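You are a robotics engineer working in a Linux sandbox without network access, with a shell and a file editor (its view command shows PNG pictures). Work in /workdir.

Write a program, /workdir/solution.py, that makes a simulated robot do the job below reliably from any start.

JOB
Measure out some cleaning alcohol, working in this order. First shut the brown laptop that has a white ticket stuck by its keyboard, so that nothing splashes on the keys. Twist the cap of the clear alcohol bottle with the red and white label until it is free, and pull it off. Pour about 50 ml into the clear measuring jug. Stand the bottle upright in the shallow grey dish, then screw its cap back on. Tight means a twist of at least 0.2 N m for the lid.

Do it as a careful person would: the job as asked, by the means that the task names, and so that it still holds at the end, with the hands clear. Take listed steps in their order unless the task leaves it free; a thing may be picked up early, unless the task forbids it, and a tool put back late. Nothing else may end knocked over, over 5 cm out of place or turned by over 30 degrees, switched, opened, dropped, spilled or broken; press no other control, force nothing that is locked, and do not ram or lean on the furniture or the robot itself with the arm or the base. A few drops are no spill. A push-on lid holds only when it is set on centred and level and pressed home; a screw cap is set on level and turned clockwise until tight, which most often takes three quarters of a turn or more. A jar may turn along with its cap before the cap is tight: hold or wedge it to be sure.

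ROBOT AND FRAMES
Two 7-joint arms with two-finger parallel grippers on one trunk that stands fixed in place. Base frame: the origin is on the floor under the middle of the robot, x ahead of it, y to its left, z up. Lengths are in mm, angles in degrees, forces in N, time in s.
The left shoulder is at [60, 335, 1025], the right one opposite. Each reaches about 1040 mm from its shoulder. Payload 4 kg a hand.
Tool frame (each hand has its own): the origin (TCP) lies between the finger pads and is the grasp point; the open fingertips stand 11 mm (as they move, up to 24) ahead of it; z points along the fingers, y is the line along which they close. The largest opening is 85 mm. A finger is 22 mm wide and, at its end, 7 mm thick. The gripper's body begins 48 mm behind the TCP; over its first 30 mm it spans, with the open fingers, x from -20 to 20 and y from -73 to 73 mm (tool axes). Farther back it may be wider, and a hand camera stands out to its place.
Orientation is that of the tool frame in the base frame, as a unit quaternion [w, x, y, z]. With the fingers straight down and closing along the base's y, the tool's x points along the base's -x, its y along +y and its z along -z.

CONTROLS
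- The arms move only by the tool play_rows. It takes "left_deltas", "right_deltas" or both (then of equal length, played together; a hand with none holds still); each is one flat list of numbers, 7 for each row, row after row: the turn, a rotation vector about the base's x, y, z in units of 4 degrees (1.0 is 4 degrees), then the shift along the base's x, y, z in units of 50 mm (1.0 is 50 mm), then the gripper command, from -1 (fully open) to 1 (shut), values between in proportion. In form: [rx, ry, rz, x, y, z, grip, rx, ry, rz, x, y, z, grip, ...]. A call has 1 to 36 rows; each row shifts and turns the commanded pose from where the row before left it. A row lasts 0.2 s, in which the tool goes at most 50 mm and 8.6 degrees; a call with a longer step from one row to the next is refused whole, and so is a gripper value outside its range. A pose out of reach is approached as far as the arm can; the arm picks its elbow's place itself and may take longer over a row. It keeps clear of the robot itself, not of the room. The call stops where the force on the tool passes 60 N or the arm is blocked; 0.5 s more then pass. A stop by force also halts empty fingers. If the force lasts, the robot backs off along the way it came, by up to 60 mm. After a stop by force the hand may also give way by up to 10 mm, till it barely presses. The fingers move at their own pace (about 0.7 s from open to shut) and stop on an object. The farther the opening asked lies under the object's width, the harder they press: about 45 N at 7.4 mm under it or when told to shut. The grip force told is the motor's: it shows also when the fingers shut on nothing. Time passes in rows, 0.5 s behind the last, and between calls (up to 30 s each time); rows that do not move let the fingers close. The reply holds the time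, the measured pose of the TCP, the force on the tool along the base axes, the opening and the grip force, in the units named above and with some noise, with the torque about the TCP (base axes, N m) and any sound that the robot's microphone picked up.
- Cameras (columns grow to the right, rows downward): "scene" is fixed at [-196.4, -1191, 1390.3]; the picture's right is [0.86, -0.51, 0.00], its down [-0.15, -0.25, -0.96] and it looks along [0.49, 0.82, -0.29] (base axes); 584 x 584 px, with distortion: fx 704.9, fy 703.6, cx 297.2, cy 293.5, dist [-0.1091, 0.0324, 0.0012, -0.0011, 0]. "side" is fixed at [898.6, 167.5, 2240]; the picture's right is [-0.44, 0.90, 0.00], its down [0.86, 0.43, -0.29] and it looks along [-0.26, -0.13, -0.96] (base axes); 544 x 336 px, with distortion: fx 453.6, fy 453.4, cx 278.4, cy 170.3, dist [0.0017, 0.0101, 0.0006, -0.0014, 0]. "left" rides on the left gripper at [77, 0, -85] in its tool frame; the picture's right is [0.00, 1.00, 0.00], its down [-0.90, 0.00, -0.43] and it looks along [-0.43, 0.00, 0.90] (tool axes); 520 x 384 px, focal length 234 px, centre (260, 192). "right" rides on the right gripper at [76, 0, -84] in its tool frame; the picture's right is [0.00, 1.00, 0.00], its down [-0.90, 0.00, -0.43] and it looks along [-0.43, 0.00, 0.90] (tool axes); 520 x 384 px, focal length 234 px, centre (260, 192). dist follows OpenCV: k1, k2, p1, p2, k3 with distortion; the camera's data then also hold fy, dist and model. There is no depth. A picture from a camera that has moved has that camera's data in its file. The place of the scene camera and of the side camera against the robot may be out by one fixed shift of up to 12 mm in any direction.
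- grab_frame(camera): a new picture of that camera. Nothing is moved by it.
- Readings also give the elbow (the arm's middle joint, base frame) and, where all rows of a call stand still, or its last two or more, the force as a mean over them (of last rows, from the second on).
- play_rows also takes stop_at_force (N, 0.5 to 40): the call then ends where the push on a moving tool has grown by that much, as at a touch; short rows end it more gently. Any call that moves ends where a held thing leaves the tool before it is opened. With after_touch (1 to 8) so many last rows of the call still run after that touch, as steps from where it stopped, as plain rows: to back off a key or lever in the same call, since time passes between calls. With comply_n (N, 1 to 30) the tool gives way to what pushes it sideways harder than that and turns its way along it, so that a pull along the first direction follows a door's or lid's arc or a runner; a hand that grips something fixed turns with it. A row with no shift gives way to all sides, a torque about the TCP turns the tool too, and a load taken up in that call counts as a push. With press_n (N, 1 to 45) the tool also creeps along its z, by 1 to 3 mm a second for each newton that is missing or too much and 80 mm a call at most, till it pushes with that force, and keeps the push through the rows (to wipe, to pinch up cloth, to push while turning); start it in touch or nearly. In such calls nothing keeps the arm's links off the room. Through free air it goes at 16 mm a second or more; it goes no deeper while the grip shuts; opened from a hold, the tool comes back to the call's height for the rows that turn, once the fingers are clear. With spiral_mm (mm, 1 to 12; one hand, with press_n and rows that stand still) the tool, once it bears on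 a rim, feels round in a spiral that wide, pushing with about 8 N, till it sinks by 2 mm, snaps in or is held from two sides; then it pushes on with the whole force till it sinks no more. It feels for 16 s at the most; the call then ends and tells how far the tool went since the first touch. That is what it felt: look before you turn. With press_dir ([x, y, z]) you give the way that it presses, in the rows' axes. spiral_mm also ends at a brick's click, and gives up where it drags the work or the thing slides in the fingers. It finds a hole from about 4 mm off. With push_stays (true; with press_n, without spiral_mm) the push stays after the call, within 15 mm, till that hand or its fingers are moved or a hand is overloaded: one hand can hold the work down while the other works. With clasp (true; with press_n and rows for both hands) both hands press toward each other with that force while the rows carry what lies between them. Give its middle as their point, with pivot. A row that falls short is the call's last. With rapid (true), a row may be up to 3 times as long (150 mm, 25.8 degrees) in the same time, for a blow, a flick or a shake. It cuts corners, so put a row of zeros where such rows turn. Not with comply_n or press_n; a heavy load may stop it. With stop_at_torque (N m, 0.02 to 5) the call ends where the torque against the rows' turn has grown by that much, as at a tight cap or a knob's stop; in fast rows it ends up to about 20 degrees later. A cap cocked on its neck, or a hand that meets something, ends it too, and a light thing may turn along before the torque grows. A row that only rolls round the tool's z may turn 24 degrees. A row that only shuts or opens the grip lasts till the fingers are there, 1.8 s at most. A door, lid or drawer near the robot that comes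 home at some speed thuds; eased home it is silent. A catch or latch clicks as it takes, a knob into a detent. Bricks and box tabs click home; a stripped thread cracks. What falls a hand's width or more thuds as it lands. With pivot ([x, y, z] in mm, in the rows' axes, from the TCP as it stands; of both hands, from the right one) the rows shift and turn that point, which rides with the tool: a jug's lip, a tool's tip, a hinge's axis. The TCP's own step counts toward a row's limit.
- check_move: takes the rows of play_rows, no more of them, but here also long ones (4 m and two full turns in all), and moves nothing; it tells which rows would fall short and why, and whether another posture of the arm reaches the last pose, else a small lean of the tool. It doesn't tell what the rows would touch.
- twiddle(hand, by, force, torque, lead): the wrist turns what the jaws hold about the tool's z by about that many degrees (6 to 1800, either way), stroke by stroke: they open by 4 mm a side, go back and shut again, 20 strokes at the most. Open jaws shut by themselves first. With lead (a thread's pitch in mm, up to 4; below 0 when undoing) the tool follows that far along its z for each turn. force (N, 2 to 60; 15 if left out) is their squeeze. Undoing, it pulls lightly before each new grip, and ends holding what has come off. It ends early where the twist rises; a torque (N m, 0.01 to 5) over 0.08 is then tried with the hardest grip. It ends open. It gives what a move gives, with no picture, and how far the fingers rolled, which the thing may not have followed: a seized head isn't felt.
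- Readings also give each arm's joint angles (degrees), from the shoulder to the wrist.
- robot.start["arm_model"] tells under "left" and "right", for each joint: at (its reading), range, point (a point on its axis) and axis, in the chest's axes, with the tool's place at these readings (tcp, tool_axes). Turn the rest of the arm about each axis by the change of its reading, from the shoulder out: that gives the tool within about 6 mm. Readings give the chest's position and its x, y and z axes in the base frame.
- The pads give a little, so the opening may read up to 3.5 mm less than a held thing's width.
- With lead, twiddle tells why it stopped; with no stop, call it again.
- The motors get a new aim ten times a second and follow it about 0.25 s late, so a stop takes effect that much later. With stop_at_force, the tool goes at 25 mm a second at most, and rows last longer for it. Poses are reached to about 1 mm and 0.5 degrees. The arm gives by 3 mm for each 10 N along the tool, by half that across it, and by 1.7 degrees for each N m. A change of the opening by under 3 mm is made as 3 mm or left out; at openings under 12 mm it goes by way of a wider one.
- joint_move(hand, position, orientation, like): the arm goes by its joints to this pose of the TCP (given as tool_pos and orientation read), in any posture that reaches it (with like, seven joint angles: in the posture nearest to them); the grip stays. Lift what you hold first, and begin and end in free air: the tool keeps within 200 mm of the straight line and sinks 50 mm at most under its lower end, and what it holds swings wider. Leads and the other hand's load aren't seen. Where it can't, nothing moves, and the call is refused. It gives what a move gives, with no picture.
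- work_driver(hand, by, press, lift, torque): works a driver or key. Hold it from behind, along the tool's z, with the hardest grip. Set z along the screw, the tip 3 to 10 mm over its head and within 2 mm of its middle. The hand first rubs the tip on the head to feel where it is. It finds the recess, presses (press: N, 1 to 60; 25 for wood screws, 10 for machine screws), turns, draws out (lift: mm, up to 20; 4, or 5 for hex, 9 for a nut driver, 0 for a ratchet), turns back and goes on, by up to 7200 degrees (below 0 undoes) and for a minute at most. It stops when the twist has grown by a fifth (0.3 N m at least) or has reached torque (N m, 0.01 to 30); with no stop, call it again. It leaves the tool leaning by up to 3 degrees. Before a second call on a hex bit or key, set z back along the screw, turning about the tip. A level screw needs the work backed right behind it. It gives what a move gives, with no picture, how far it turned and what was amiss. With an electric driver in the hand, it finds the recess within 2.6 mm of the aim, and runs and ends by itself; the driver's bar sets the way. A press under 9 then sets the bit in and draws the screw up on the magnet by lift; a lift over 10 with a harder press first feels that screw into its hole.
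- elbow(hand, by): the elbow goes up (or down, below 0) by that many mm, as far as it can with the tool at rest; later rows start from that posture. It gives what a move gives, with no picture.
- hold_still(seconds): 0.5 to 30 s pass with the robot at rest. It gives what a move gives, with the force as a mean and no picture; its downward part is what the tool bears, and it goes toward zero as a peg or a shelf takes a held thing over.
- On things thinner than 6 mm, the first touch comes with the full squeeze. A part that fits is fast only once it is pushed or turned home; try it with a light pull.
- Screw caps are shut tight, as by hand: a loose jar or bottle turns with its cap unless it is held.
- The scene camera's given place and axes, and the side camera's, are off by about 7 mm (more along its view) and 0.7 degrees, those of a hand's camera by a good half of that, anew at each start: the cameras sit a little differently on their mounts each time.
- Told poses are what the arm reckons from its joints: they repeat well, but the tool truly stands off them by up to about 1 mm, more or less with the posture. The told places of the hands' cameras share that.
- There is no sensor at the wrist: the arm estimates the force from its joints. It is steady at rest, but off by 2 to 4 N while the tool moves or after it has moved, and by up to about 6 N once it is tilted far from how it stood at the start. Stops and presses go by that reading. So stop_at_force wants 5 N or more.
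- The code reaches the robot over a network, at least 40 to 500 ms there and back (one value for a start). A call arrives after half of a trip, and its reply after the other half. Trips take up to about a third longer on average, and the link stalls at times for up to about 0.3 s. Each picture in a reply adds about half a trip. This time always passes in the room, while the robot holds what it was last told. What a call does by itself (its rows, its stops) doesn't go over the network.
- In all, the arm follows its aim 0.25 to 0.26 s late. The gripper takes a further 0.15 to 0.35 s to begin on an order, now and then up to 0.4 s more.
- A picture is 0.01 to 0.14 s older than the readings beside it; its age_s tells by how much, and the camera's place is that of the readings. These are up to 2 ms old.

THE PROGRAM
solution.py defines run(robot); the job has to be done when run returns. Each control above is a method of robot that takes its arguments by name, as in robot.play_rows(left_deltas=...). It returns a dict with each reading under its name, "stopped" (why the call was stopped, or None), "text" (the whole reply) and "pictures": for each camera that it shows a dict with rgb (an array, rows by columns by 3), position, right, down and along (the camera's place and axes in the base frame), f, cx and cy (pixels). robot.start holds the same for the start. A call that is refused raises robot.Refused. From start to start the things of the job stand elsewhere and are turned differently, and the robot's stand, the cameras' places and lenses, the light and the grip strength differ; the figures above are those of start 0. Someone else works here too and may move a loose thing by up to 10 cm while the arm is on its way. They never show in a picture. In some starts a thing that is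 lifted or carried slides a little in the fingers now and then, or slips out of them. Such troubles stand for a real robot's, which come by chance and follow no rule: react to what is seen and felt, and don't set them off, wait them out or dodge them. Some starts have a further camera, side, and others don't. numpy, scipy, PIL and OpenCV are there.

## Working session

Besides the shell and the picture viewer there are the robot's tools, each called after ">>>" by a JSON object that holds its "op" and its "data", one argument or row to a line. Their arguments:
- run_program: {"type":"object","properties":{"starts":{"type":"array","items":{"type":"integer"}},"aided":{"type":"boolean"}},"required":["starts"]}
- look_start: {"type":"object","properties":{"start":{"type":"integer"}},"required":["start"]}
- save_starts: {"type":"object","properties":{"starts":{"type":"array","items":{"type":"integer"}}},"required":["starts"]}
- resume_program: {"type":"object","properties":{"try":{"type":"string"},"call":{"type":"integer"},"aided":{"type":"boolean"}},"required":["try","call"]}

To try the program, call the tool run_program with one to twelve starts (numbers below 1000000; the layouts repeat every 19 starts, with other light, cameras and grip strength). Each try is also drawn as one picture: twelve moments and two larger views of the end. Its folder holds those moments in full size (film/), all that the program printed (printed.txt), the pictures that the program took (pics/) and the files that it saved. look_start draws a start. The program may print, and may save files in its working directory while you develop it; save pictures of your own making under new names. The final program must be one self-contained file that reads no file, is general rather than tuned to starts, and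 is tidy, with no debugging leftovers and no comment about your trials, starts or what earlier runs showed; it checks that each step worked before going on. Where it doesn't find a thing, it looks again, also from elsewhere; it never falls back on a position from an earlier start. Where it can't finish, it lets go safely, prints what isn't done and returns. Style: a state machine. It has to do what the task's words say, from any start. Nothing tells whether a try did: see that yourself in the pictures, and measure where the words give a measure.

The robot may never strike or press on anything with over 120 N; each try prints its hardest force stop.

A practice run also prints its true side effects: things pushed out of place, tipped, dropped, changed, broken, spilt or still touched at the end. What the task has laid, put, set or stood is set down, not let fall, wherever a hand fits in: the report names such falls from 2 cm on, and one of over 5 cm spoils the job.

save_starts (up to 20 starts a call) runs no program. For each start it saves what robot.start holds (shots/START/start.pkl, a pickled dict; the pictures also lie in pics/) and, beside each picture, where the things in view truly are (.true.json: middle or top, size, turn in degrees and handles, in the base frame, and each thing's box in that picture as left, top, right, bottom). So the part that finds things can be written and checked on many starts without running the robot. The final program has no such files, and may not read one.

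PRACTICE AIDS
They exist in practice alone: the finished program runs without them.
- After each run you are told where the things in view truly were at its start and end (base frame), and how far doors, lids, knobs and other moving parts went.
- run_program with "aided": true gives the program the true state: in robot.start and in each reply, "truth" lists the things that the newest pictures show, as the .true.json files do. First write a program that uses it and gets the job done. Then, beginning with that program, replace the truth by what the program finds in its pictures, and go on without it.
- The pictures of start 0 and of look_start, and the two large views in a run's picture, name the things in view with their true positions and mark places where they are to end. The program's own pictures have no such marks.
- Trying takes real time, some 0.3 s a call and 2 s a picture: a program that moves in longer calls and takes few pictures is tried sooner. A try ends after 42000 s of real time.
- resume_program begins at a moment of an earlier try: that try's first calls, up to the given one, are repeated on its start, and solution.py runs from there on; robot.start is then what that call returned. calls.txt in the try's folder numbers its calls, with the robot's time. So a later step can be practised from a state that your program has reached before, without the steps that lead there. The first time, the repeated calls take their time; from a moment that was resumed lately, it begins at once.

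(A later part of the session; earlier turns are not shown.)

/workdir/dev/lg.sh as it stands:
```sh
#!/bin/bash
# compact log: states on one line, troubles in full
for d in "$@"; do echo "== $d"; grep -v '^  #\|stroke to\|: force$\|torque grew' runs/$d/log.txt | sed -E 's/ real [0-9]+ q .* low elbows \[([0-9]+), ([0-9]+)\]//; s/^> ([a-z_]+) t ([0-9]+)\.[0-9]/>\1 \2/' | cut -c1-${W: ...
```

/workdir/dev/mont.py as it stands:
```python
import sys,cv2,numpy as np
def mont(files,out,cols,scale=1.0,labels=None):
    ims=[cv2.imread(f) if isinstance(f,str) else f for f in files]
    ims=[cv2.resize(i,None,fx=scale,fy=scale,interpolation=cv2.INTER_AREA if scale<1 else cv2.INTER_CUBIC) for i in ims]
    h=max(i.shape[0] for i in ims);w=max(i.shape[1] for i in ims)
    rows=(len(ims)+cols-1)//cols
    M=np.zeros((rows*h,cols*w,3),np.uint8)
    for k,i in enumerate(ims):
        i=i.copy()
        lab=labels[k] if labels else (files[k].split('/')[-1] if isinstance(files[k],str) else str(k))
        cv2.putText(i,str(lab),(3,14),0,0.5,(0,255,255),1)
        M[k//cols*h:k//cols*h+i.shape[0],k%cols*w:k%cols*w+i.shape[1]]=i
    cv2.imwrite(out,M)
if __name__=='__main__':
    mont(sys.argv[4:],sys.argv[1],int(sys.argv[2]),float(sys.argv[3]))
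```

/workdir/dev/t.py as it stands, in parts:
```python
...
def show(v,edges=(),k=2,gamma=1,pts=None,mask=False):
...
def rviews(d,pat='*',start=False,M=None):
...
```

>>> {"op": "run_program", "data": {
  "starts": [187,189,190,192,193,194,199,201],
  "aided": true
}}

```text
start 187: the program ran to its end; ended at 491 s after 233 calls; force stops 0; side effects: none; picture: runs/024_start187/film.png
truly, at the start (base frame, mm): ticketed laptop lid middle [759.0, 294.0, 914.0], turned to 70.0 degrees (shut 0.0, open 112.0); alcohol bottle middle [461.0, 152.0, 844.0], turned -140.0 degrees; measuring jug middle [574.0, -241.0, 832.0], turned 18.0 degrees; parts dish middle [700.0, -70.0, 766.0], turned 90.0 degrees; lid middle [461.0, 152.0, 923.0], turned -140.0 degrees
truly, at the end (base frame, mm): ticketed laptop lid middle [668.0, 292.0, 786.0], turned to -0.0 degrees (shut 0.0, open 112.0); alcohol bottle middle [697.0, -71.0, 848.0], turned -145.0 degrees; measuring jug middle [574.0, -241.0, 832.0], turned 18.0 degrees; parts dish middle [700.0, -70.0, 766.0], turned 90.0 degrees; lid middle [697.0, -71.0, 927.0], turned -49.0 degrees; mains lead middle [852.0, -170.0, 772.0]; charger lead middle [749.0, -250.0, 763.0]; ticketed laptop middle [670.0, 292.0, 770.0], turned -89.0 degrees; loose mains plug middle [964.0, -191.0, 767.0], turned -33.0 degrees; laptop charger middle [800.0, -350.0, 775.0], turned 0.0 degrees; charger tip middle [939.0, -310.0, 765.0], turned 11.0 degrees
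truly, parts that move: ticketed laptop lid turns from 0 (shut) to 112 (open) degrees: 70 at the start, -0 to 70 on the way, -0 at the end; ticketed laptop power button slides from 0 (shut) to 2 (open) mm: -0 at the start, -0 to -0 on the way, -0 at the end; ticketed laptop test button slides from 0 (shut) to 2 (open) mm: -0 at the start, -0 to -0 on the way, -0 at the end; right desk top drawer slides from 0 (shut) to 430 (open) mm: 0 at the start, 0 to 0 on the way, 0 at the end; right desk second drawer slides from 0 (shut) to 430 (open) mm: 0 at the start, 0 to 0 on the way, 0 at the end

start 189: the program ran to its end; ended at 431 s after 239 calls; force stops 0; side effects: none; picture: runs/024_start189/film.png
truly, at the start (base frame, mm): ticketed laptop lid middle [809.0, 194.0, 914.0], turned to 70.0 degrees (shut 0.0, open 112.0); alcohol bottle middle [503.0, -83.0, 844.0], turned 134.0 degrees; measuring jug middle [616.0, -449.0, 832.0], turned 113.0 degrees; parts dish middle [750.0, -170.0, 766.0], turned 90.0 degrees; lid middle [503.0, -83.0, 923.0], turned 133.0 degrees
truly, at the end (base frame, mm): ticketed laptop lid middle [718.0, 192.0, 786.0], turned to -0.0 degrees (shut 0.0, open 112.0); alcohol bottle middle [751.0, -175.0, 848.0], turned 127.0 degrees; measuring jug middle [616.0, -449.0, 832.0], turned 113.0 degrees; parts dish middle [750.0, -170.0, 766.0], turned 90.0 degrees; lid middle [751.0, -175.0, 927.0], turned -151.0 degrees; mains lead middle [902.0, -270.0, 772.0]; charger lead middle [799.0, -350.0, 763.0]; ticketed laptop middle [720.0, 192.0, 770.0], turned -89.0 degrees; loose mains plug middle [1014.0, -291.0, 767.0], turned -33.0 degrees; laptop charger middle [850.0, -450.0, 775.0], turned 0.0 degrees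; charger tip middle [989.0, -410.0, 765.0], turned 11.0 degrees
truly, parts that move: ticketed laptop lid turns from 0 (shut) to 112 (open) degrees: 70 at the start, -0 to 70 on the way, -0 at the end; right desk top drawer slides from 0 (shut) to 430 (open) mm: 0 at the start, 0 to 0 on the way, 0 at the end; right desk second drawer slides from 0 (shut) to 430 (open) mm: 0 at the start, 0 to 0 on the way, 0 at the end

start 190: the program ran to its end; ended at 625 s after 309 calls; force stops 0; side effects: none; picture: runs/024_start190/film.png
truly, at the start (base frame, mm): ticketed laptop lid middle [759.0, 244.0, 914.0], turned to 70.0 degrees (shut 0.0, open 112.0); alcohol bottle middle [456.0, 124.0, 844.0], turned 114.0 degrees; measuring jug middle [456.0, -427.0, 832.0], turned -122.0 degrees; parts dish middle [700.0, -120.0, 766.0], turned 90.0 degrees; lid middle [456.0, 124.0, 923.0], turned 114.0 degrees
truly, at the end (base frame, mm): ticketed laptop lid middle [668.0, 242.0, 786.0], turned to -0.0 degrees (shut 0.0, open 112.0); alcohol bottle middle [700.0, -123.0, 848.0], turned 123.0 degrees; measuring jug middle [456.0, -427.0, 832.0], turned -122.0 degrees; parts dish middle [700.0, -120.0, 766.0], turned 90.0 degrees; lid middle [700.0, -123.0, 928.0], turned -35.0 degrees; mains lead middle [852.0, -220.0, 772.0]; charger lead middle [749.0, -300.0, 763.0]; ticketed laptop middle [670.0, 242.0, 770.0], turned -89.0 degrees; loose mains plug middle [964.0, -241.0, 767.0], turned -33.0 degrees; laptop charger middle [800.0, -400.0, 775.0], turned 0.0 degrees; charger tip middle [939.0, -360.0, 765.0], turned 11.0 degrees
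truly, parts that move: ticketed laptop lid turns from 0 (shut) to 112 (open) degrees: 70 at the start, -0 to 70 on the way, -0 at the end; ticketed laptop power button slides from 0 (shut) to 2 (open) mm: -0 at the start, -0 to -0 on the way, -0 at the end; ticketed laptop test button slides from 0 (shut) to 2 (open) mm: -0 at the start, -0 to -0 on the way, -0 at the end; right desk top drawer slides from 0 (shut) to 430 (open) mm: 0 at the start, 0 to 0 on the way, 0 at the end; right desk second drawer slides from 0 (shut) to 430 (open) mm: 0 at the start, 0 to 0 on the way, 0 at the end

start 192: the program ran to its end; ended at 926 s after 454 calls; force stops 0; side effects: none; picture: runs/024_start192/film.png
truly, at the start (base frame, mm): ticketed laptop lid middle [759.0, 194.0, 914.0], turned to 70.0 degrees (shut 0.0, open 112.0); alcohol bottle middle [457.0, 56.0, 844.0], turned 21.0 degrees; measuring jug middle [513.0, -422.0, 832.0], turned -79.0 degrees; parts dish middle [700.0, -170.0, 766.0], turned 90.0 degrees; lid middle [457.0, 56.0, 923.0], turned 21.0 degrees
truly, at the end (base frame, mm): ticketed laptop lid middle [668.0, 192.0, 786.0], turned to -0.0 degrees (shut 0.0, open 112.0); alcohol bottle middle [699.0, -169.0, 848.0], turned 19.0 degrees; measuring jug middle [513.0, -422.0, 832.0], turned -79.0 degrees; parts dish middle [700.0, -170.0, 766.0], turned 90.0 degrees; lid middle [699.0, -169.0, 927.0], turned -127.0 degrees; mains lead middle [852.0, -270.0, 772.0]; charger lead middle [749.0, -350.0, 763.0]; ticketed laptop middle [670.0, 192.0, 770.0], turned -89.0 degrees; loose mains plug middle [964.0, -291.0, 767.0], turned -33.0 degrees; laptop charger middle [800.0, -450.0, 775.0], turned 0.0 degrees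; charger tip middle [939.0, -410.0, 765.0], turned 11.0 degrees
truly, parts that move: ticketed laptop lid turns from 0 (shut) to 112 (open) degrees: 70 at the start, -0 to 70 on the way, -0 at the end; ticketed laptop power button slides from 0 (shut) to 2 (open) mm: -0 at the start, -0 to -0 on the way, -0 at the end; ticketed laptop test button slides from 0 (shut) to 2 (open) mm: -0 at the start, -0 to -0 on the way, -0 at the end; right desk top drawer slides from 0 (shut) to 430 (open) mm: 0 at the start, 0 to 0 on the way, 0 at the end; right desk second drawer slides from 0 (shut) to 430 (open) mm: 0 at the start, 0 to 0 on the way, 0 at the end

start 193: the program ran to its end; ended at 480 s after 233 calls; force stops 0; side effects: none; picture: runs/024_start193/film.png
truly, at the start (base frame, mm): ticketed laptop lid middle [809.0, 344.0, 914.0], turned to 70.0 degrees (shut 0.0, open 112.0); alcohol bottle middle [466.0, 130.0, 844.0], turned -39.0 degrees; measuring jug middle [579.0, -268.0, 832.0], turned 47.0 degrees; parts dish middle [750.0, -20.0, 766.0], turned 90.0 degrees; lid middle [466.0, 130.0, 923.0], turned -39.0 degrees
truly, at the end (base frame, mm): ticketed laptop lid middle [718.0, 342.0, 786.0], turned to -0.0 degrees (shut 0.0, open 112.0); alcohol bottle middle [748.0, -22.0, 848.0], turned -40.0 degrees; measuring jug middle [579.0, -268.0, 832.0], turned 47.0 degrees; parts dish middle [750.0, -20.0, 766.0], turned 90.0 degrees; lid middle [748.0, -22.0, 927.0], turned 58.0 degrees; mains lead middle [902.0, -120.0, 772.0]; charger lead middle [799.0, -200.0, 763.0]; ticketed laptop middle [720.0, 342.0, 770.0], turned -89.0 degrees; loose mains plug middle [1014.0, -141.0, 767.0], turned -33.0 degrees; laptop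 charger middle [850.0, -300.0, 775.0], turned 0.0 degrees; charger tip middle [989.0, -260.0, 765.0], turned 11.0 degrees
truly, parts that move: ticketed laptop lid turns from 0 (shut) to 112 (open) degrees: 70 at the start, -0 to 70 on the way, -0 at the end; ticketed laptop power button slides from 0 (shut) to 2 (open) mm: -0 at the start, -0 to -0 on the way, -0 at the end; right desk top drawer slides from 0 (shut) to 430 (open) mm: 0 at the start, 0 to 0 on the way, 0 at the end; right desk second drawer slides from 0 (shut) to 430 (open) mm: 0 at the start, 0 to 0 on the way, 0 at the end

start 194: the program ran to its end; ended at 476 s after 256 calls; force stops 0; side effects: none; picture: runs/024_start194/film.png
truly, at the start (base frame, mm): ticketed laptop lid middle [809.0, 194.0, 914.0], turned to 70.0 degrees (shut 0.0, open 112.0); alcohol bottle middle [562.0, -100.0, 844.0], turned -54.0 degrees; measuring jug middle [564.0, -447.0, 832.0], turned -144.0 degrees; parts dish middle [750.0, -170.0, 766.0], turned 90.0 degrees; lid middle [562.0, -100.0, 923.0], turned -54.0 degrees
truly, at the end (base frame, mm): ticketed laptop lid middle [718.0, 192.0, 786.0], turned to -0.0 degrees (shut 0.0, open 112.0); alcohol bottle middle [749.0, -173.0, 848.0], turned -56.0 degrees; measuring jug middle [564.0, -447.0, 832.0], turned -144.0 degrees; parts dish middle [750.0, -170.0, 766.0], turned 90.0 degrees; lid middle [749.0, -173.0, 927.0], turned 25.0 degrees; mains lead middle [902.0, -270.0, 772.0]; charger lead middle [799.0, -350.0, 763.0]; ticketed laptop middle [720.0, 192.0, 770.0], turned -89.0 degrees; loose mains plug middle [1014.0, -291.0, 767.0], turned -33.0 degrees; laptop charger middle [850.0, -450.0, 775.0], turned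 0.0 degrees; charger tip middle [989.0, -410.0, 765.0], turned 11.0 degrees
truly, parts that move: ticketed laptop lid turns from 0 (shut) to 112 (open) degrees: 70 at the start, -0 to 70 on the way, -0 at the end; ticketed laptop power button slides from 0 (shut) to 2 (open) mm: -0 at the start, -0 to -0 on the way, -0 at the end; ticketed laptop test button slides from 0 (shut) to 2 (open) mm: -0 at the start, -0 to -0 on the way, -0 at the end; right desk top drawer slides from 0 (shut) to 430 (open) mm: 0 at the start, 0 to 0 on the way, 0 at the end; right desk second drawer slides from 0 (shut) to 430 (open) mm: 0 at the start, 0 to 0 on the way, 0 at the end

start 199: the program ran to its end; ended at 534 s after 279 calls; force stops 0; side effects: none; picture: runs/024_start199/film.png
truly, at the start (base frame, mm): ticketed laptop lid middle [809.0, 144.0, 914.0], turned to 70.0 degrees (shut 0.0, open 112.0); alcohol bottle middle [650.0, -240.0, 844.0], turned -27.0 degrees; measuring jug middle [554.0, -415.0, 832.0], turned -24.0 degrees; parts dish middle [750.0, -220.0, 766.0], turned 90.0 degrees; computer mouse middle [638.0, 599.0, 777.0], turned -80.0 degrees
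truly, at the end (base frame, mm): ticketed laptop lid middle [718.0, 142.0, 786.0], turned to -0.0 degrees (shut 0.0, open 112.0); alcohol bottle middle [748.0, -219.0, 848.0], turned -27.0 degrees; measuring jug middle [554.0, -415.0, 832.0], turned -24.0 degrees; parts dish middle [750.0, -220.0, 766.0], turned 90.0 degrees; lid middle [748.0, -219.0, 927.0], turned 28.0 degrees; mains lead middle [902.0, -320.0, 772.0]; charger lead middle [799.0, -400.0, 763.0]; ticketed laptop middle [720.0, 142.0, 770.0], turned -89.0 degrees; loose mains plug middle [1014.0, -341.0, 767.0], turned -33.0 degrees; laptop charger middle [850.0, -500.0, 775.0], turned 0.0 degrees; charger tip middle [989.0, -460.0, 765.0], turned 11.0 degrees
truly, parts that move: ticketed laptop lid turns from 0 (shut) to 112 (open) degrees: 70 at the start, -0 to 70 on the way, -0 at the end; right desk top drawer slides from 0 (shut) to 430 (open) mm: 0 at the start, 0 to 0 on the way, 0 at the end; right desk second drawer slides from 0 (shut) to 430 (open) mm: 0 at the start, 0 to 0 on the way, 0 at the end

start 201: the program ran to its end; ended at 518 s after 275 calls; force stops 0; side effects: none; picture: runs/024_start201/film.png
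truly, at the start (base frame, mm): ticketed laptop lid middle [809.0, 344.0, 914.0], turned to 70.0 degrees (shut 0.0, open 112.0); alcohol bottle middle [558.0, 60.0, 844.0], turned 36.0 degrees; measuring jug middle [516.0, -218.0, 832.0], turned 83.0 degrees; parts dish middle [750.0, -20.0, 766.0], turned 90.0 degrees; lid middle [558.0, 60.0, 923.0], turned 36.0 degrees
truly, at the end (base frame, mm): ticketed laptop lid middle [718.0, 342.0, 786.0], turned to -0.0 degrees (shut 0.0, open 112.0); alcohol bottle middle [748.0, -19.0, 848.0], turned 32.0 degrees; measuring jug middle [516.0, -218.0, 832.0], turned 83.0 degrees; parts dish middle [750.0, -20.0, 766.0], turned 90.0 degrees; lid middle [748.0, -19.0, 927.0], turned -19.0 degrees; ticketed laptop test button middle [829.0, 191.0, 781.0], slid to -0.0 (shut 0.0, open 2.0); mains lead middle [902.0, -120.0, 772.0]; charger lead middle [799.0, -200.0, 763.0]; ticketed laptop middle [720.0, 342.0, 770.0], turned -89.0 degrees; loose mains plug middle [1014.0, -141.0, 767.0], turned -33.0 degrees; laptop charger middle [850.0, -300.0, 775.0], turned 0.0 degrees; charger tip middle [989.0, -260.0, 765.0], turned 11.0 degrees
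truly, parts that move: ticketed laptop lid turns from 0 (shut) to 112 (open) degrees: 70 at the start, -0 to 70 on the way, -0 at the end; ticketed laptop power button slides from 0 (shut) to 2 (open) mm: -0 at the start, -0 to -0 on the way, -0 at the end; ticketed laptop test button slides from 0 (shut) to 2 (open) mm: -0 at the start, -0 to -0 on the way, -0 at the end; right desk top drawer slides from 0 (shut) to 430 (open) mm: 0 at the start, 0 to 0 on the way, 0 at the end; right desk second drawer slides from 0 (shut) to 430 (open) mm: 0 at the start, 0 to 0 on the way, 0 at the end
```

```bash
cd /workdir; N=50 W=210 dev/lg.sh $(cd runs; ls -d 024_*)
```

```text
== 024_start187
>survey 0 >shut_lid 38 >go_to_bottle 72 >take_bottle 89 >uncap 108 >put_cap_down 185 >go_to_jug 205 
   TEST REGRIP
>regrip 222 >go_to_bottle 237 >take_bottle 245 >go_to_jug 263 >pour 281 >measure 299 
POUR full 72.4 from 72.4 tilt 88.5841766723558 to 57.35428050778352 held [-79.   -0.4  16.1] [0.981, 0.001, -0.196]
>go_to_dish 302 >stand_bottle 318 >fetch_cap 338 >set_cap 365 >tighten 405 >let_go 482 
Done: about 45 ml were poured.
>end 490 real 2491 

== 024_start189
>survey 0 >shut_lid 31 >go_to_bottle 61 >take_bottle 74 >uncap 89 >put_cap_down 158 >go_to_jug 177 
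   TEST REGRIP
>regrip 193 >go_to_bottle 207 >take_bottle 213 >go_to_jug 228 >pour 242 >measure 258 
POUR full 69.6 from 69.6 tilt 89.2180448803073 to 55.123252056854405 held [-79.3   0.1  17.6] [0.981, -0.0, -0.195]
>pour 261 >measure 277 
POUR full 69.6 from 55.1 tilt 88.26935483023212 to 53.992767917123935 held [-79.4   0.1  17.6] [0.981, -0.0, -0.194]
>go_to_dish 279 >stand_bottle 294 >fetch_cap 310 >set_cap 325 >tighten 358 >let_go 424 
Done: about 47 ml were poured.
>end 431 real 2615 

== 024_start190
>survey 0 >shut_lid 38 >go_to_bottle 68 >take_bottle 86 >uncap 101 >put_cap_down 170 
   TEST DROP from [ 513.2 -144.6  820. ] tilt 54.8295509688501 pitch 75.1740203689511
put_cap_down: test drop
>recover 183 >search_cap 197 >fetch_cap 218 >put_cap_down 242 
      3 REFUSED joint_move it found no way there; nothing moved
   [joint_move] heard: thud | stopped (right hand): the held thing left the tool; the commanded pose is now the measured one
put_cap_down: the right arm was stopped: stopped (right hand): the held thing left the tool; the commanded pose is now the measured one
>recover 250 >search_cap 260 >fetch_cap 265 >put_cap_down 288 >search_cap 315 >fetch_cap 326 >put_cap_down 347 >go_to_bottle 370 >take_bottle 388 >go_to_jug 403 >pour 421 >measure 439 
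POUR full 58.9 from 58.9 tilt 91.91160050665636 to 42.65549813023482 held [-79.9   0.7  16.3] [0.975, -0.005, -0.221]
>go_to_dish 441 >stand_bottle 459 >fetch_cap 476 >set_cap 502 >tighten 548 >let_go 616 
Done: about 49 ml were poured.
>end 624 real 2748 

== 024_start192
>survey 0 >shut_lid 36 >go_to_bottle 67 >take_bottle 80 >uncap 94 >put_cap_down 159 
   TEST DROP from [ 515.9 -152.5  821.8] tilt 51.81917068388201 pitch 78.09517438644903
put_cap_down: test drop
>recover 172 >search_cap 185 >fetch_cap 204 >put_cap_down 231 
      3 REFUSED joint_move it found no way there; nothing moved
>fetch_cap 266 >put_cap_down 291 
      2 REFUSED joint_move it found no way there; nothing moved
>search_cap 319 >fetch_cap 337 >put_cap_down 357 >go_to_bottle 375 >take_bottle 392 >go_to_jug 406 >pour 420 >measure 436 
POUR full 58.4 from 58.4 tilt 92.03704165517753 to 41.60897773133608 held [-78.5  -0.3  18.2] [0.981, 0.002, -0.196]
>go_to_dish 438 >stand_bottle 452 >fetch_cap 468 >set_cap 493 
   [joint_move] heard: thud | stopped (right hand): the held thing left the tool; the commanded pose is now the measured one
set_cap: the right arm was stopped: stopped (right hand): the held thing left the tool; the commanded pose is now the measured one
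>recover 504 >search_cap 520 >fetch_cap 528 >put_cap_down 552 
      3 REFUSED joint_move it found no way there; nothing moved
   [play_rows] stopped in row 15 (right hand): the held thing left the tool; the commanded pose is now the measured one
put_cap_down: the right hand did not get to its place: stopped in row 15 (right hand): the held thing left the tool; the commanded pose is now the measured one
>recover 580 >search_cap 600 >fetch_cap 603 >put_cap_down 626 
   [play_rows] heard: thud | stopped in row 6 (right hand): the held thing left the tool; the commanded pose is now the measured one
put_cap_down: the cap is not in the hand
>recover 630 >search_cap 640 >fetch_cap 643 >put_cap_down 666 
      2 REFUSED joint_move it found no way there; nothing moved
>search_cap 696 >fetch_cap 714 >put_cap_down 734 >go_to_bottle 755 >take_bottle 772 >fetch_cap 785 >set_cap 810 >tighten 852 >let_go 919 
Done: about 51 ml were poured.
>end 926 real 3665 

== 024_start193
>survey 0 >shut_lid 32 >go_to_bottle 64 >take_bottle 81 >uncap 98 >put_cap_down 174 >go_to_jug 193 
   TEST REGRIP
>regrip 209 >go_to_bottle 224 >take_bottle 232 >go_to_jug 249 >pour 266 >measure 285 
POUR full 57.1 from 57.1 tilt 92.38677362339546 to 41.77875808008358 held [-79.    0.3  16.7] [0.98, -0.001, -0.198]
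>go_to_dish 288 >stand_bottle 306 >fetch_cap 326 >set_cap 352 >tighten 390 >let_go 471 
Done: about 46 ml were poured.
>end 479 real 2375 

== 024_start194
>survey 0 >shut_lid 32 >go_to_bottle 64 >take_bottle 78 >uncap 94 >put_cap_down 167 >go_to_jug 184 
   [play_rows] stopped in row 6 (left hand): the held thing left the tool; the commanded pose is now the measured one
go_to_jug: the left hand did not get to its place: stopped in row 6 (left hand): the held thing left the tool; the commanded pose is now the measured one
>recover 196 >go_to_bottle 208 >take_bottle 211 >go_to_jug 228 >pour 243 >measure 260 
   TEST REGRIP
POUR full 59.9 from 59.9 tilt 91.6645069560414 to 59.85595177328203 held [-79.2  -0.2  17.5] [0.981, 0.004, -0.194]
>regrip 263 >go_to_bottle 280 >take_bottle 287 >measure 303 
POUR full 59.9 from 59.9 tilt 91.6645069560414 to 44.15593150931559 held [-78.4   0.7  16.2] [0.98, -0.004, -0.198]
>go_to_dish 306 >stand_bottle 321 >fetch_cap 339 >set_cap 356 >tighten 394 >let_go 468 
Done: about 47 ml were poured.
>end 476 real 2269 

== 024_start199
>survey 0 
   [joint_move] head pan, tilt: [-6.5, 43.6]
   [hold_still] head pan, tilt: [-6.5, 43.6]
   [joint_move] head pan, tilt: [-6.5, 43.6]
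   [hold_still] head pan, tilt: [-6.5, 43.6]
   [joint_move] head pan, tilt: [-6.5, 43.6]
   [hold_still] head pan, tilt: [-6.5, 43.6]
>shut_lid 32 
      4    [play_rows] head pan, tilt: [-6.5, 43.6]
   [hold_still] head pan, tilt: [-6.5, 43.6]
>go_to_bottle 62 
   [play_rows] head pan, tilt: [-6.5, 43.6]
   [joint_move] head pan, tilt: [-6.5, 43.6]
   [play_rows] head pan, tilt: [-6.5, 43.6]
   [hold_still] head pan, tilt: [-6.5, 43.6]
>take_bottle 75 
   [play_rows] head pan, tilt: [-6.5, 43.6]
   [hold_still] head pan, tilt: [-6.5, 43.6]
   [play_rows] head pan, tilt: [-6.5, 43.6]
   [hold_still] head pan, tilt: [-6.5, 43.6]
   [play_rows] head pan, tilt: [-6.5, 43.6]
   [hold_still] head pan, tilt: [-6.5, 43.6]
      2    [play_rows] head pan, tilt: [-6.5, 43.6]
   [hold_still] head pan, tilt: [-6.5, 43.6]
>uncap 91 
   [joint_move] head pan, tilt: [-6.5, 43.6]
      2    [play_rows] head pan, tilt: [-6.5, 43.6]
   [hold_still] head pan, tilt: [-6.5, 43.6]
      3    [play_rows] head pan, tilt: [-6.5, 43.6]
   [hold_still] head pan, tilt: [-6.5, 43.6]
      5    [play_rows] head pan, tilt: [-6.5, 43.6]
   [hold_still] head pan, tilt: [-6.5, 43.6]
      5    [play_rows] head pan, tilt: [-6.5, 43.6]
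   [hold_still] head pan, tilt: [-6.5, 43.6]
      5    [play_rows] head pan, tilt: [-6.5, 43.6]
   [hold_still] head pan, tilt: [-6.5, 43.6]
      3    [play_rows] head pan, tilt: [-6.5, 43.6]
   [hold_still] head pan, tilt: [-6.5, 43.6]
>put_cap_down 159 
   [play_rows] head pan, tilt: [-6.5, 43.6] | heard: thud | stopped in row 13 (right hand): the held thing left the tool; the commanded pose is now the measured one
put_cap_down: the right hand did not get to its place: stopped in row 13 (right hand): the held thing left the tool; the commanded pose is now the measured one
>recover 164 
   [hold_still] head pan, tilt: [-6.5, 43.6]
      3    [play_rows] head pan, tilt: [-6.5, 43.6]
   [joint_move] head pan, tilt: [-6.5, 43.6]
   [play_rows] head pan, tilt: [-6.5, 43.6]
>search_cap 178 
   [hold_still] head pan, tilt: [-6.5, 43.6]
      4    [play_rows] head pan, tilt: [-6.5, 43.6]
   [joint_move] head pan, tilt: [-6.5, 43.6]

== 024_start201
>survey 0 >shut_lid 30 >go_to_bottle 60 >take_bottle 75 >uncap 90 >put_cap_down 154 
   TEST DROP from [ 682.3 -302.9  823.7] tilt 54.98765903187757 pitch 74.87797461727003
put_cap_down: test drop
>recover 167 >search_cap 182 >fetch_cap 202 >put_cap_down 223 >fetch_cap 246 >put_cap_down 273 >go_to_bottle 300 >take_bottle 316 >go_to_jug 330 >pour 343 >measure 361 
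POUR full 57.8 from 57.8 tilt 92.18858358502399 to 42.50837777020374 held [-79.1  -0.2  17.5] [0.98, 0.004, -0.2]
>go_to_dish 363 >stand_bottle 377 >fetch_cap 392 >set_cap 411 >tighten 442 >let_go 510 
Done: about 46 ml were poured.
>end 517 real 2541 
```

```bash
cd /workdir; sed -i 's/"every row"/"every row"/; s/'"'"'stops so far'"'"'/'"'"'stops so far'"'"','"'"'head pan'"'"'/' dev/rec.py; sed -i "s/grep -v '^  #/grep -v 'head pan, tilt: \\\\[[^]]*\\\\]\$\\\\|^  #/" dev/lg.sh; N=50 W=210 dev/lg.sh 024_start199; for s in 190 192; do echo == $s; sed -n '/TEST DROP/,$p' runs/024_start$s/log.txt | grep -v 'stroke to\|REFUSED\|fit_held\|cap_height\|fit_standing\|still_there\|fit_with\|find_shape\|find_bottle\|liquid' | sed -E 's/ real [0-9]+ q \[[^]]*\]//; s/ low elbows.*//' | cut -c1-150 | sed '/tighten/,$d'; done
```

```text
== 024_start199
>survey 0 >shut_lid 32 >go_to_bottle 62 >take_bottle 75 >uncap 91 >put_cap_down 159 
   [play_rows] head pan, tilt: [-6.5, 43.6] | heard: thud | stopped in row 13 (right hand): the held thing left the tool; the commanded pose is now the measured one
put_cap_down: the right hand did not get to its place: stopped in row 13 (right hand): the held thing left the tool; the commanded pose is now the measured one
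>recover 164 >search_cap 178 >fetch_cap 197 >fetch_cap 210 >put_cap_down 228 
      2 REFUSED joint_move it found no way there; nothing moved
>fetch_cap 259 >put_cap_down 285 >go_to_bottle 312 >take_bottle 328 >go_to_jug 343 >pour 355 >measure 372 
POUR full 61.4 from 61.4 tilt 91.25445404108382 to 45.938488542403846 held [-78.8   0.2  16.4] [0.982, -0.005, -0.188]
>go_to_dish 374 >stand_bottle 389 >fetch_cap 406 >set_cap 426 >tighten 459 >let_go 527 
Done: about 47 ml were poured.
>end 534 real 2543 

== 190
   TEST DROP from [ 513.2 -144.6  820. ] tilt 54.8295509688501 pitch 75.1740203689511
put_cap_down: test drop
> recover t 183.9 [11, 51, -25, 78, 22, 71, -3]
> search_cap t 197.1 [-45, -20, 5, 125, -48, 60, 84]
  #18 find_cap  R[ 545.6 -122.8  775.3] lean 180.0 err [ 39.6  27.2 -38.7] tilt 55 intool [  9.9   9.4 378.4]
> fetch_cap t 218.3 [-34, -14, -1, 130, -45, 62, 98]
  #19 find_cap  R[ 544.1 -123.4  775.4] lean 180.0 err [ 38.1  26.6 -38.6] tilt 55 intool [-62.8   0.3  48.3]
> put_cap_down t 242.4 [50, 20, 2, 126, -80, -46, 39]
   [joint_move] heard: thud | stopped (right hand): the held thing left the tool; the commanded pose is now the measured one
put_cap_down: the right arm was stopped: stopped (right hand): the held thing left the tool; the commanded pose is now the measured one
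> recover t 250.0 [49, 10, 1, 110, -112, -51, 69]
> search_cap t 260.5 [-44, -20, 5, 125, -48, 60, 84]
  #20 find_cap  R[ 636.3 -100.2  775.2] lean 180.0 err [ 2.3 -0.2 -0.8] tilt 180 intool [ 31.   40.1 396.7]
> fetch_cap t 265.7 [-16, -8, 4, 126, -46, 53, 90]
  #21 find_cap  R[ 634.3 -100.5  775.4] lean 180.0 err [ 0.3 -0.5 -0.6] tilt 180 intool [-62.7   0.1  48. ]
> put_cap_down t 288.1 [19, 22, -4, 122, -3, -24, 4]
   [play_rows] stopped in row 8 (right hand): force
  #22 find_cap  None 
> search_cap t 315.0 [38, 26, -4, 88, 33, 72, 71]
  #23 find_cap  R[ 512.7 -155.2  774.2] lean 90.0 err [ 0.9 -1.1 -0.8] tilt 90 intool [-34.6  -0.2 343.3]
> fetch_cap t 326.1 [-33, -12, -2, 129, -46, 60, 96]
  #24 find_cap  R[ 512.4 -154.8  774.2] lean 90.0 err [ 0.9 -0.4 -0.8] tilt 90 intool [-55.    0.3  68.7]
> put_cap_down t 347.3 [-10, 45, -11, 68, -33, 96, 126]
   [play_rows] stopped in row 6 (right hand): force
  #25 find_cap  R[ 519.7 -162.2  759.2] lean 0.0 err [ 1.7 -1.2 -0.8] tilt 0 intool [33.3  1.4 92.1]
> go_to_bottle t 370.2 [38, 27, -4, 88, 34, 73, 72]
> take_bottle t 388.6 [-45, -20, 6, 125, -48, 61, 85]
> go_to_jug t 403.4 [-45, -20, 6, 125, -48, 61, 85]
> pour t 421.8 [-75, -5, 5, 123, -40, 76, 118]
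> measure t 439.5 [-75, -5, 5, 123, -40, 76, 118]
POUR full 58.9 from 58.9 tilt 91.91160050665636 to 42.65549813023482 held [-79.9   0.7  16.3] [0.975, -0.005, -0.221]
> go_to_dish t 441.7 [-75, -5, 5, 123, -40, 76, 118]
> stand_bottle t 459.2 [-12, 8, -5, 109, -44, 42, 75]
   [play_rows] stopped in row 12 (left hand): force
> fetch_cap t 476.2 [-12, 8, -5, 109, -44, 42, 75]
  #43 find_cap  R[ 517.4 -160.4  759.4] lean 0.0 err [-0.6  0.6 -0.6] tilt 0 intool [-60.2  -1.3  77.4]
> set_cap t 502.2 [49, 22, 6, 101, 44, 60, -108]
  #46 fit_cap  R[ 678.  -166.7  942. ] lean 0.2 m0.67 err [-0.1 -0.7 -1. ] tilt 0 intool [-13.7   0.3  26.5]
  #46 fit_neck  R[ 700.5 -123.2  762.8] lean 0.0 err [-0.5 -0.2 -1.2]
  #47 fit_cap  R[ 699.9 -123.5  937. ] lean 0.3 m0.97 err [-1.  -0.5 -2. ] tilt 0 intool [-14.7  -0.5  26.4]
  #48 fit_cap  R[ 699.9 -122.5  920.2] lean 0.6 m1.00 err [-1.1 -0.5 -2.8] tilt 0 intool [-14.7  -0.5  26.9]
== 192
   TEST DROP from [ 515.9 -152.5  821.8] tilt 51.81917068388201 pitch 78.09517438644903
put_cap_down: test drop
> recover t 172.4 [8, 50, -27, 81, 24, 67, -5]
> search_cap t 185.0 [-44, -20, 6, 125, -48, 61, 85]
  #18 find_cap  R[ 536.8 -138.7  775.8] lean 180.0 err [-0.2  2.3 -0.2] tilt 180 intool [ -1.6   8.1 370.1]
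> fetch_cap t 204.9 [-34, -14, 0, 130, -45, 62, 98]
  #19 find_cap  R[ 537.6 -140.5  775.5] lean 180.0 err [ 0.6  0.5 -0.5] tilt 180 intool [-61.9   2.7  48.9]
> put_cap_down t 231.6 [-7, 19, -2, 128, 81, -47, -38]
   [play_rows] stopped in row 9 (right hand): force
  #20 find_cap  R[ 523.6 -190.7  775.5] lean 180.0 err [  3.6 -24.7 -11.5] tilt 88 intool [  7.9 -11.6  87.9]
> fetch_cap t 266.3 [36, 27, -5, 87, -147, -73, -109]
  #21 find_cap  R[ 523.1 -189.   775.6] lean 180.0 err [  3.1 -23.  -11.4] tilt 88 intool [-63.3  -1.3  47.8]
> put_cap_down t 291.3 [49, 30, -4, 108, -114, -73, 44]
   [play_rows] stopped in row 9 (right hand): force
  #22 find_cap  None 
> search_cap t 319.7 [38, 26, -3, 88, -147, -72, -108]
  #23 find_cap  R[ 512.8 -161.6  774.9] lean 90.0 err [-0.1  1.2 -0.1] tilt 90 intool [-36.8  -4.2 341.7]
> fetch_cap t 337.1 [-34, -13, -3, 129, -46, 60, 96]
  #24 find_cap  R[ 513.5 -162.3  775.1] lean 90.0 err [0.1 0.1 0.1] tilt 90 intool [-47.   -0.4  75.1]
> put_cap_down t 357.7 [-4, 43, -9, 64, -25, 97, 127]
   [play_rows] stopped in row 8 (right hand): force
  #25 find_cap  R[ 497.9 -166.5  759.1] lean 0.0 err [ 0.9 -1.5 -0.9] tilt 0 intool [39.1 -3.8 89.2]
> go_to_bottle t 375.2 [44, 24, 5, 91, 30, 70, 74]
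> take_bottle t 392.5 [-45, -20, 5, 125, -48, 61, 84]
> go_to_jug t 406.1 [-45, -20, 5, 125, -48, 61, 84]
> pour t 420.4 [-48, -16, 14, 131, -41, 59, 94]
> measure t 436.8 [-48, -16, 14, 131, -41, 59, 94]
POUR full 58.4 from 58.4 tilt 92.03704165517753 to 41.60897773133608 held [-78.5  -0.3  18.2] [0.981, 0.002, -0.196]
> go_to_dish t 438.8 [-48, -16, 14, 131, -41, 59, 94]
> stand_bottle t 452.8 [-19, 7, -7, 110, -44, 42, 76]
   [play_rows] stopped in row 11 (left hand): force
> fetch_cap t 468.4 [-19, 7, -7, 110, -44, 42, 76]
  #43 find_cap  R[ 497.5 -165.   759.7] lean 0.0 err [ 0.5 -0.  -0.3] tilt 0 intool [-59.2  -0.9  77. ]
> set_cap t 493.5 [51, 20, 6, 104, 45, 61, -109]
   [joint_move] heard: thud | stopped (right hand): the held thing left the tool; the commanded pose is now the measured one
set_cap: the right arm was stopped: stopped (right hand): the held thing left the tool; the commanded pose is now the measured one
> recover t 504.4 [33, 6, -2, 113, 45, 38, -72]
> search_cap t 520.2 [-44, -20, 6, 125, -48, 60, 84]
  #46 find_cap  R[ 595.5 -184.3  775.8] lean 180.0 err [ 2.5  1.7 -2.2] tilt 174 intool [  2.   54.6 372.7]
> fetch_cap t 528.4 [-35, -12, -3, 128, -46, 60, 96]
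  #47 find_cap  R[ 593.9 -184.7  775.6] lean 180.0 err [ 0.9  1.3 -2.4] tilt 174 intool [-62.4  -0.8  48.3]
> put_cap_down t 552.9 [4, 17, 4, 130, 52, -35, -30]
   [play_rows] stopped in row 15 (right hand): the held thing left the tool; the commanded pose is now the measured one
put_cap_down: the right hand did not get to its place: stopped in row 15 (right hand): the held thing left the tool; the commanded pose is now the mea
> recover t 580.6 [40, 44, 1, 101, -138, -46, -128]
> search_cap t 600.4 [-44, -20, 6, 125, -48, 61, 84]
  #48 find_cap  R[ 549.7 -215.8  775.8] lean 180.0 err [ 1.7  0.2 -0.2] tilt 180 intool [-43.6  62.9 334.4]
> fetch_cap t 603.4 [-33, -12, -2, 129, -46, 60, 96]
  #49 find_cap  R[ 548.2 -215.7  775.6] lean 180.0 err [ 0.2  0.3 -0.4] tilt 180 intool [-62.6   0.2  48.2]
> put_cap_down t 626.0 [43, 18, 2, 131, -80, -48, 36]
   [play_rows] heard: thud | stopped in row 6 (right hand): the held thing left the tool; the commanded pose is now the measured one
put_cap_down: the cap is not in the hand
> recover t 630.9 [43, 6, 2, 121, -99, -48, 64]
> search_cap t 640.5 [-44, -20, 6, 125, -48, 61, 84]
  #50 find_cap  R[ 585.8 -197.3  775.8] lean 180.0 err [ 1.8  0.7 -0.2] tilt 180 intool [  1.    7.  369.8]
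> fetch_cap t 643.5 [-36, -11, -1, 128, -46, 57, 94]
  #51 find_cap  R[ 584.9 -197.9  775.5] lean 180.0 err [ 0.9  0.1 -0.5] tilt 180 intool [-62.4  -0.   48.7]
> put_cap_down t 666.2 [40, 21, 1, 124, -80, -46, 41]
   [play_rows] stopped in row 9 (right hand): force
  #52 find_cap  None 
> search_cap t 696.6 [37, 26, -4, 88, -147, -72, -109]
  #53 find_cap  R[ 516.8 -161.4  774.8] lean 90.0 err [ 0.  -0.2 -0.2] tilt 90 intool [-34.5   0.7 344.1]
> fetch_cap t 714.8 [-34, -12, -2, 129, -46, 60, 96]
  #54 find_cap  R[ 516.2 -161.3  774.5] lean 90.0 err [-0.4  0.1 -0.5] tilt 90 intool [-54.7  -0.1  68.7]
> put_cap_down t 734.6 [-9, 46, -10, 65, -34, 99, 127]
   [play_rows] stopped in row 6 (right hand): force
  #55 find_cap  R[ 501.6 -167.6  759.1] lean 0.0 err [ 0.6 -0.6 -0.9] tilt 0 intool [35.7 -0.1 90.8]
> go_to_bottle t 755.9 [38, 24, -5, 91, 34, 72, 70]
> take_bottle t 772.0 [-45, -20, 5, 125, -48, 60, 85]
> fetch_cap t 785.6 [-45, -20, 5, 125, -48, 60, 85]
  #61 find_cap  R[ 501.  -166.8  759.7] lean 0.0 err [-0.   0.2 -0.3] tilt 0 intool [-59.3  -0.3  76.8]
> set_cap t 810.6 [50, 20, 5, 103, 45, 61, -109]
  #64 fit_cap  R[ 674.6 -213.1  943.1] lean 0.3 m0.73 err [ 0.6 -0.1 -0.9] tilt 0 intool [-14.    0.5  26.1]
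  #64 fit_neck  R[ 700.4 -170.4  764.4] lean 0.0 err [ 0.4 -0.4  0.4]
  #65 fit_cap  R[ 699.9 -170.6  938.3] lean 0.9 m0.96 err [-0.1 -0.5 -0.7] tilt 0 intool [-14.3   0.   25.6]
  #66 fit_cap  R[ 700.1 -169.1  921.8] lean 1.0 m0.96 err [-0.  -0.3 -1.2] tilt 1 intool [-14.2   0.1  26.3]
```

```bash
cd /workdir; sed -n '/> go_to_jug/,/> pour/p' runs/024_start194/log.txt | cut -c1-200 | head -24; cat dev/slides.py; python3 dev/slides.py 024; cat > /tmp/t3.py <<'E'
exec(open('/workdir/dev/t.py').read())
d='/workdir/runs/024_start190'
V=rviews(d,'22_*')
d='/workdir/runs/024_start192'
V+=rviews(d,'20_*')+rviews(d,'22_*')
d='/workdir/runs/024_start194'
V+=rviews(d,'*go_to_bottle*')[1:]+rviews(d,'*go_to_dish_right')
mont([show(v,k=1) for v in V],'/workdir/view/a.png',3,labels=[v.name for v in V])
E
python3 /tmp/t3.py
```

```text
> go_to_jug t 184.8 real 597 q [15, 64, -7, 108, 53, -68, -3] [-50, 23, -65, 116, 33, 17, -10] low elbows [1210, 1334]
  #18 find_shape jug P[ 575.5 -438.8] 213 err [-0.3 -0.4]
   [play_rows] stopped in row 6 (left hand): the held thing left the tool; the commanded pose is now the measured one
go_to_jug: the left hand did not get to its place: stopped in row 6 (left hand): the held thing left the tool; the commanded pose is now the measured one
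> recover t 196.9 real 638 q [14, 52, -9, 111, 55, -62, -10] [-50, -8, 4, 126, -46, 53, 90] low elbows [1211, 1417]
> go_to_bottle t 208.3 real 667 q [-1, 23, -6, 120, 79, -64, -37] [-47, -20, 4, 125, -49, 62, 86] low elbows [1285, 1421]
  #19 find_bottle  R[ 567.2 -108.1  760. ] lean 0.0 err [ 1.2 -0.1 -0. ]
> take_bottle t 211.9 real 677 q [0, 36, -5, 124, 72, -68, -19] [-47, -20, 4, 125, -49, 62, 86] low elbows [1364, 1422]
  #20 fit_standing  R[ 566.6 -107.8  759.6] lean 0.0 err [ 0.6  0.2 -0.4]
  #21 fit_standing  R[ 566.5 -107.8  759.5] lean 0.0 err [ 0.5  0.2 -0.5]
  #22 fit_standing  R[ 566.3 -107.9  759.2] lean 0.0 err [ 0.3  0.1 -0.8]
  #22 fit_with_mount  R[ 566.3 -107.9  759.3] lean 0.0 err [ 0.3  0.1 -0.7]
  #23 fit_held  R[ 565.8 -107.3  759. ] lean 0.6 err [-0.9  0.9 -1. ] intool [-78.8  -0.2  16.8]
> go_to_jug t 228.4 real 726 q [14, 64, -10, 106, 54, -65, -3] [-47, -20, 4, 125, -49, 62, 86] low elbows [1207, 1422]
  #24 find_shape jug P[ 574.5 -439. ] 213 err [-1.2 -0.5]
  #25 fit_held  R[ 566.1 -107.2  948.4] lean 0.6 err [-0.6 -0.  -1.6] intool [-79.1  -0.2  16.7]
  #26 fit_held  R[ 665.1 -380.   914.5] lean 0.2 err [ 0.9 -0.9 -2.5] intool [-79.2  -0.2  17.8]
> pour t 243.4 real 784 q [44, 61, -5, 62, 22, -23, -14] [-48, -8, 6, 126, -46, 52, 89] low elbows [1209, 1440]
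import re,glob,sys,numpy as np
for f in sorted(glob.glob('/workdir/runs/%s*/log.txt'%(sys.argv[1] if len(sys.argv)>1 else '0[12]'))):
    prev=None; st=''; out=[]
    for l in open(f):
        if l.startswith('>'): st=l.split()[1]
        m=re.search(r'fit_held.*lean ([\d.]+).*intool \[(.*)\]',l)
        if m:
            v=np.array(m[2].split(),float)
            if prev is not None and abs(v[0]-prev[0])>1.5 and st not in('take_bottle','set_cap'): out.append('%s %.0f/%.0f'%(st,prev[0]-v[0],float(m[1])))
            prev=v
        if 'left the tool' in l and '[' in l: out.append(st+' SLIP')
    if prev is not None: print(f.split('/')[-2],out)
024_start187 []
024_start189 ['tighten 2/0']
024_start190 ['put_cap_down SLIP']
024_start192 ['set_cap SLIP', 'put_cap_down SLIP', 'put_cap_down SLIP']
024_start193 []
024_start194 ['go_to_jug SLIP']
024_start199 ['put_cap_down SLIP']
024_start201 []
```

View /workdir/view/a.png

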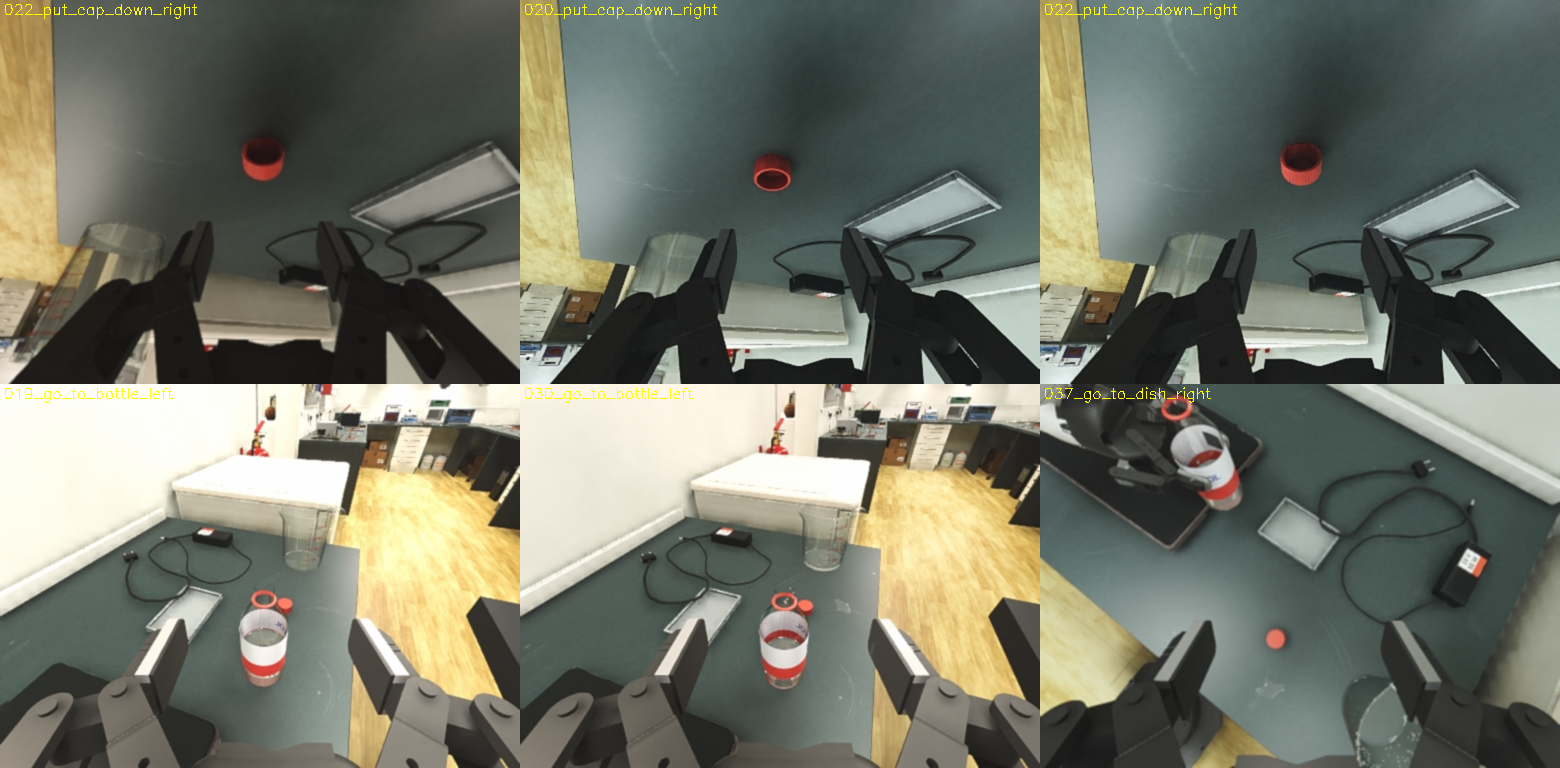

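```bash
cd /workdir; cat > /tmp/t3.py <<'E'
exec(open('/workdir/dev/t.py').read())
ims=[];L=[]
for d in sorted(glob.glob('/workdir/runs/024_*')):
    v=rviews(d,'*go_to_dish_right')[0]; ims.append(show(v,k=1)); L.append(d[-3:]+v.name)
v=rviews('/workdir/runs/024_start194','*go_to_bottle*')[-1]
ims.append(cv2.resize(show(v,k=1)[110:260,220:423],(520,384),interpolation=cv2.INTER_CUBIC)); L.append('194')
mont(ims,'/workdir/view/a.png',3,labels=L)
E
python3 /tmp/t3.py
```

```text
(no output)
```

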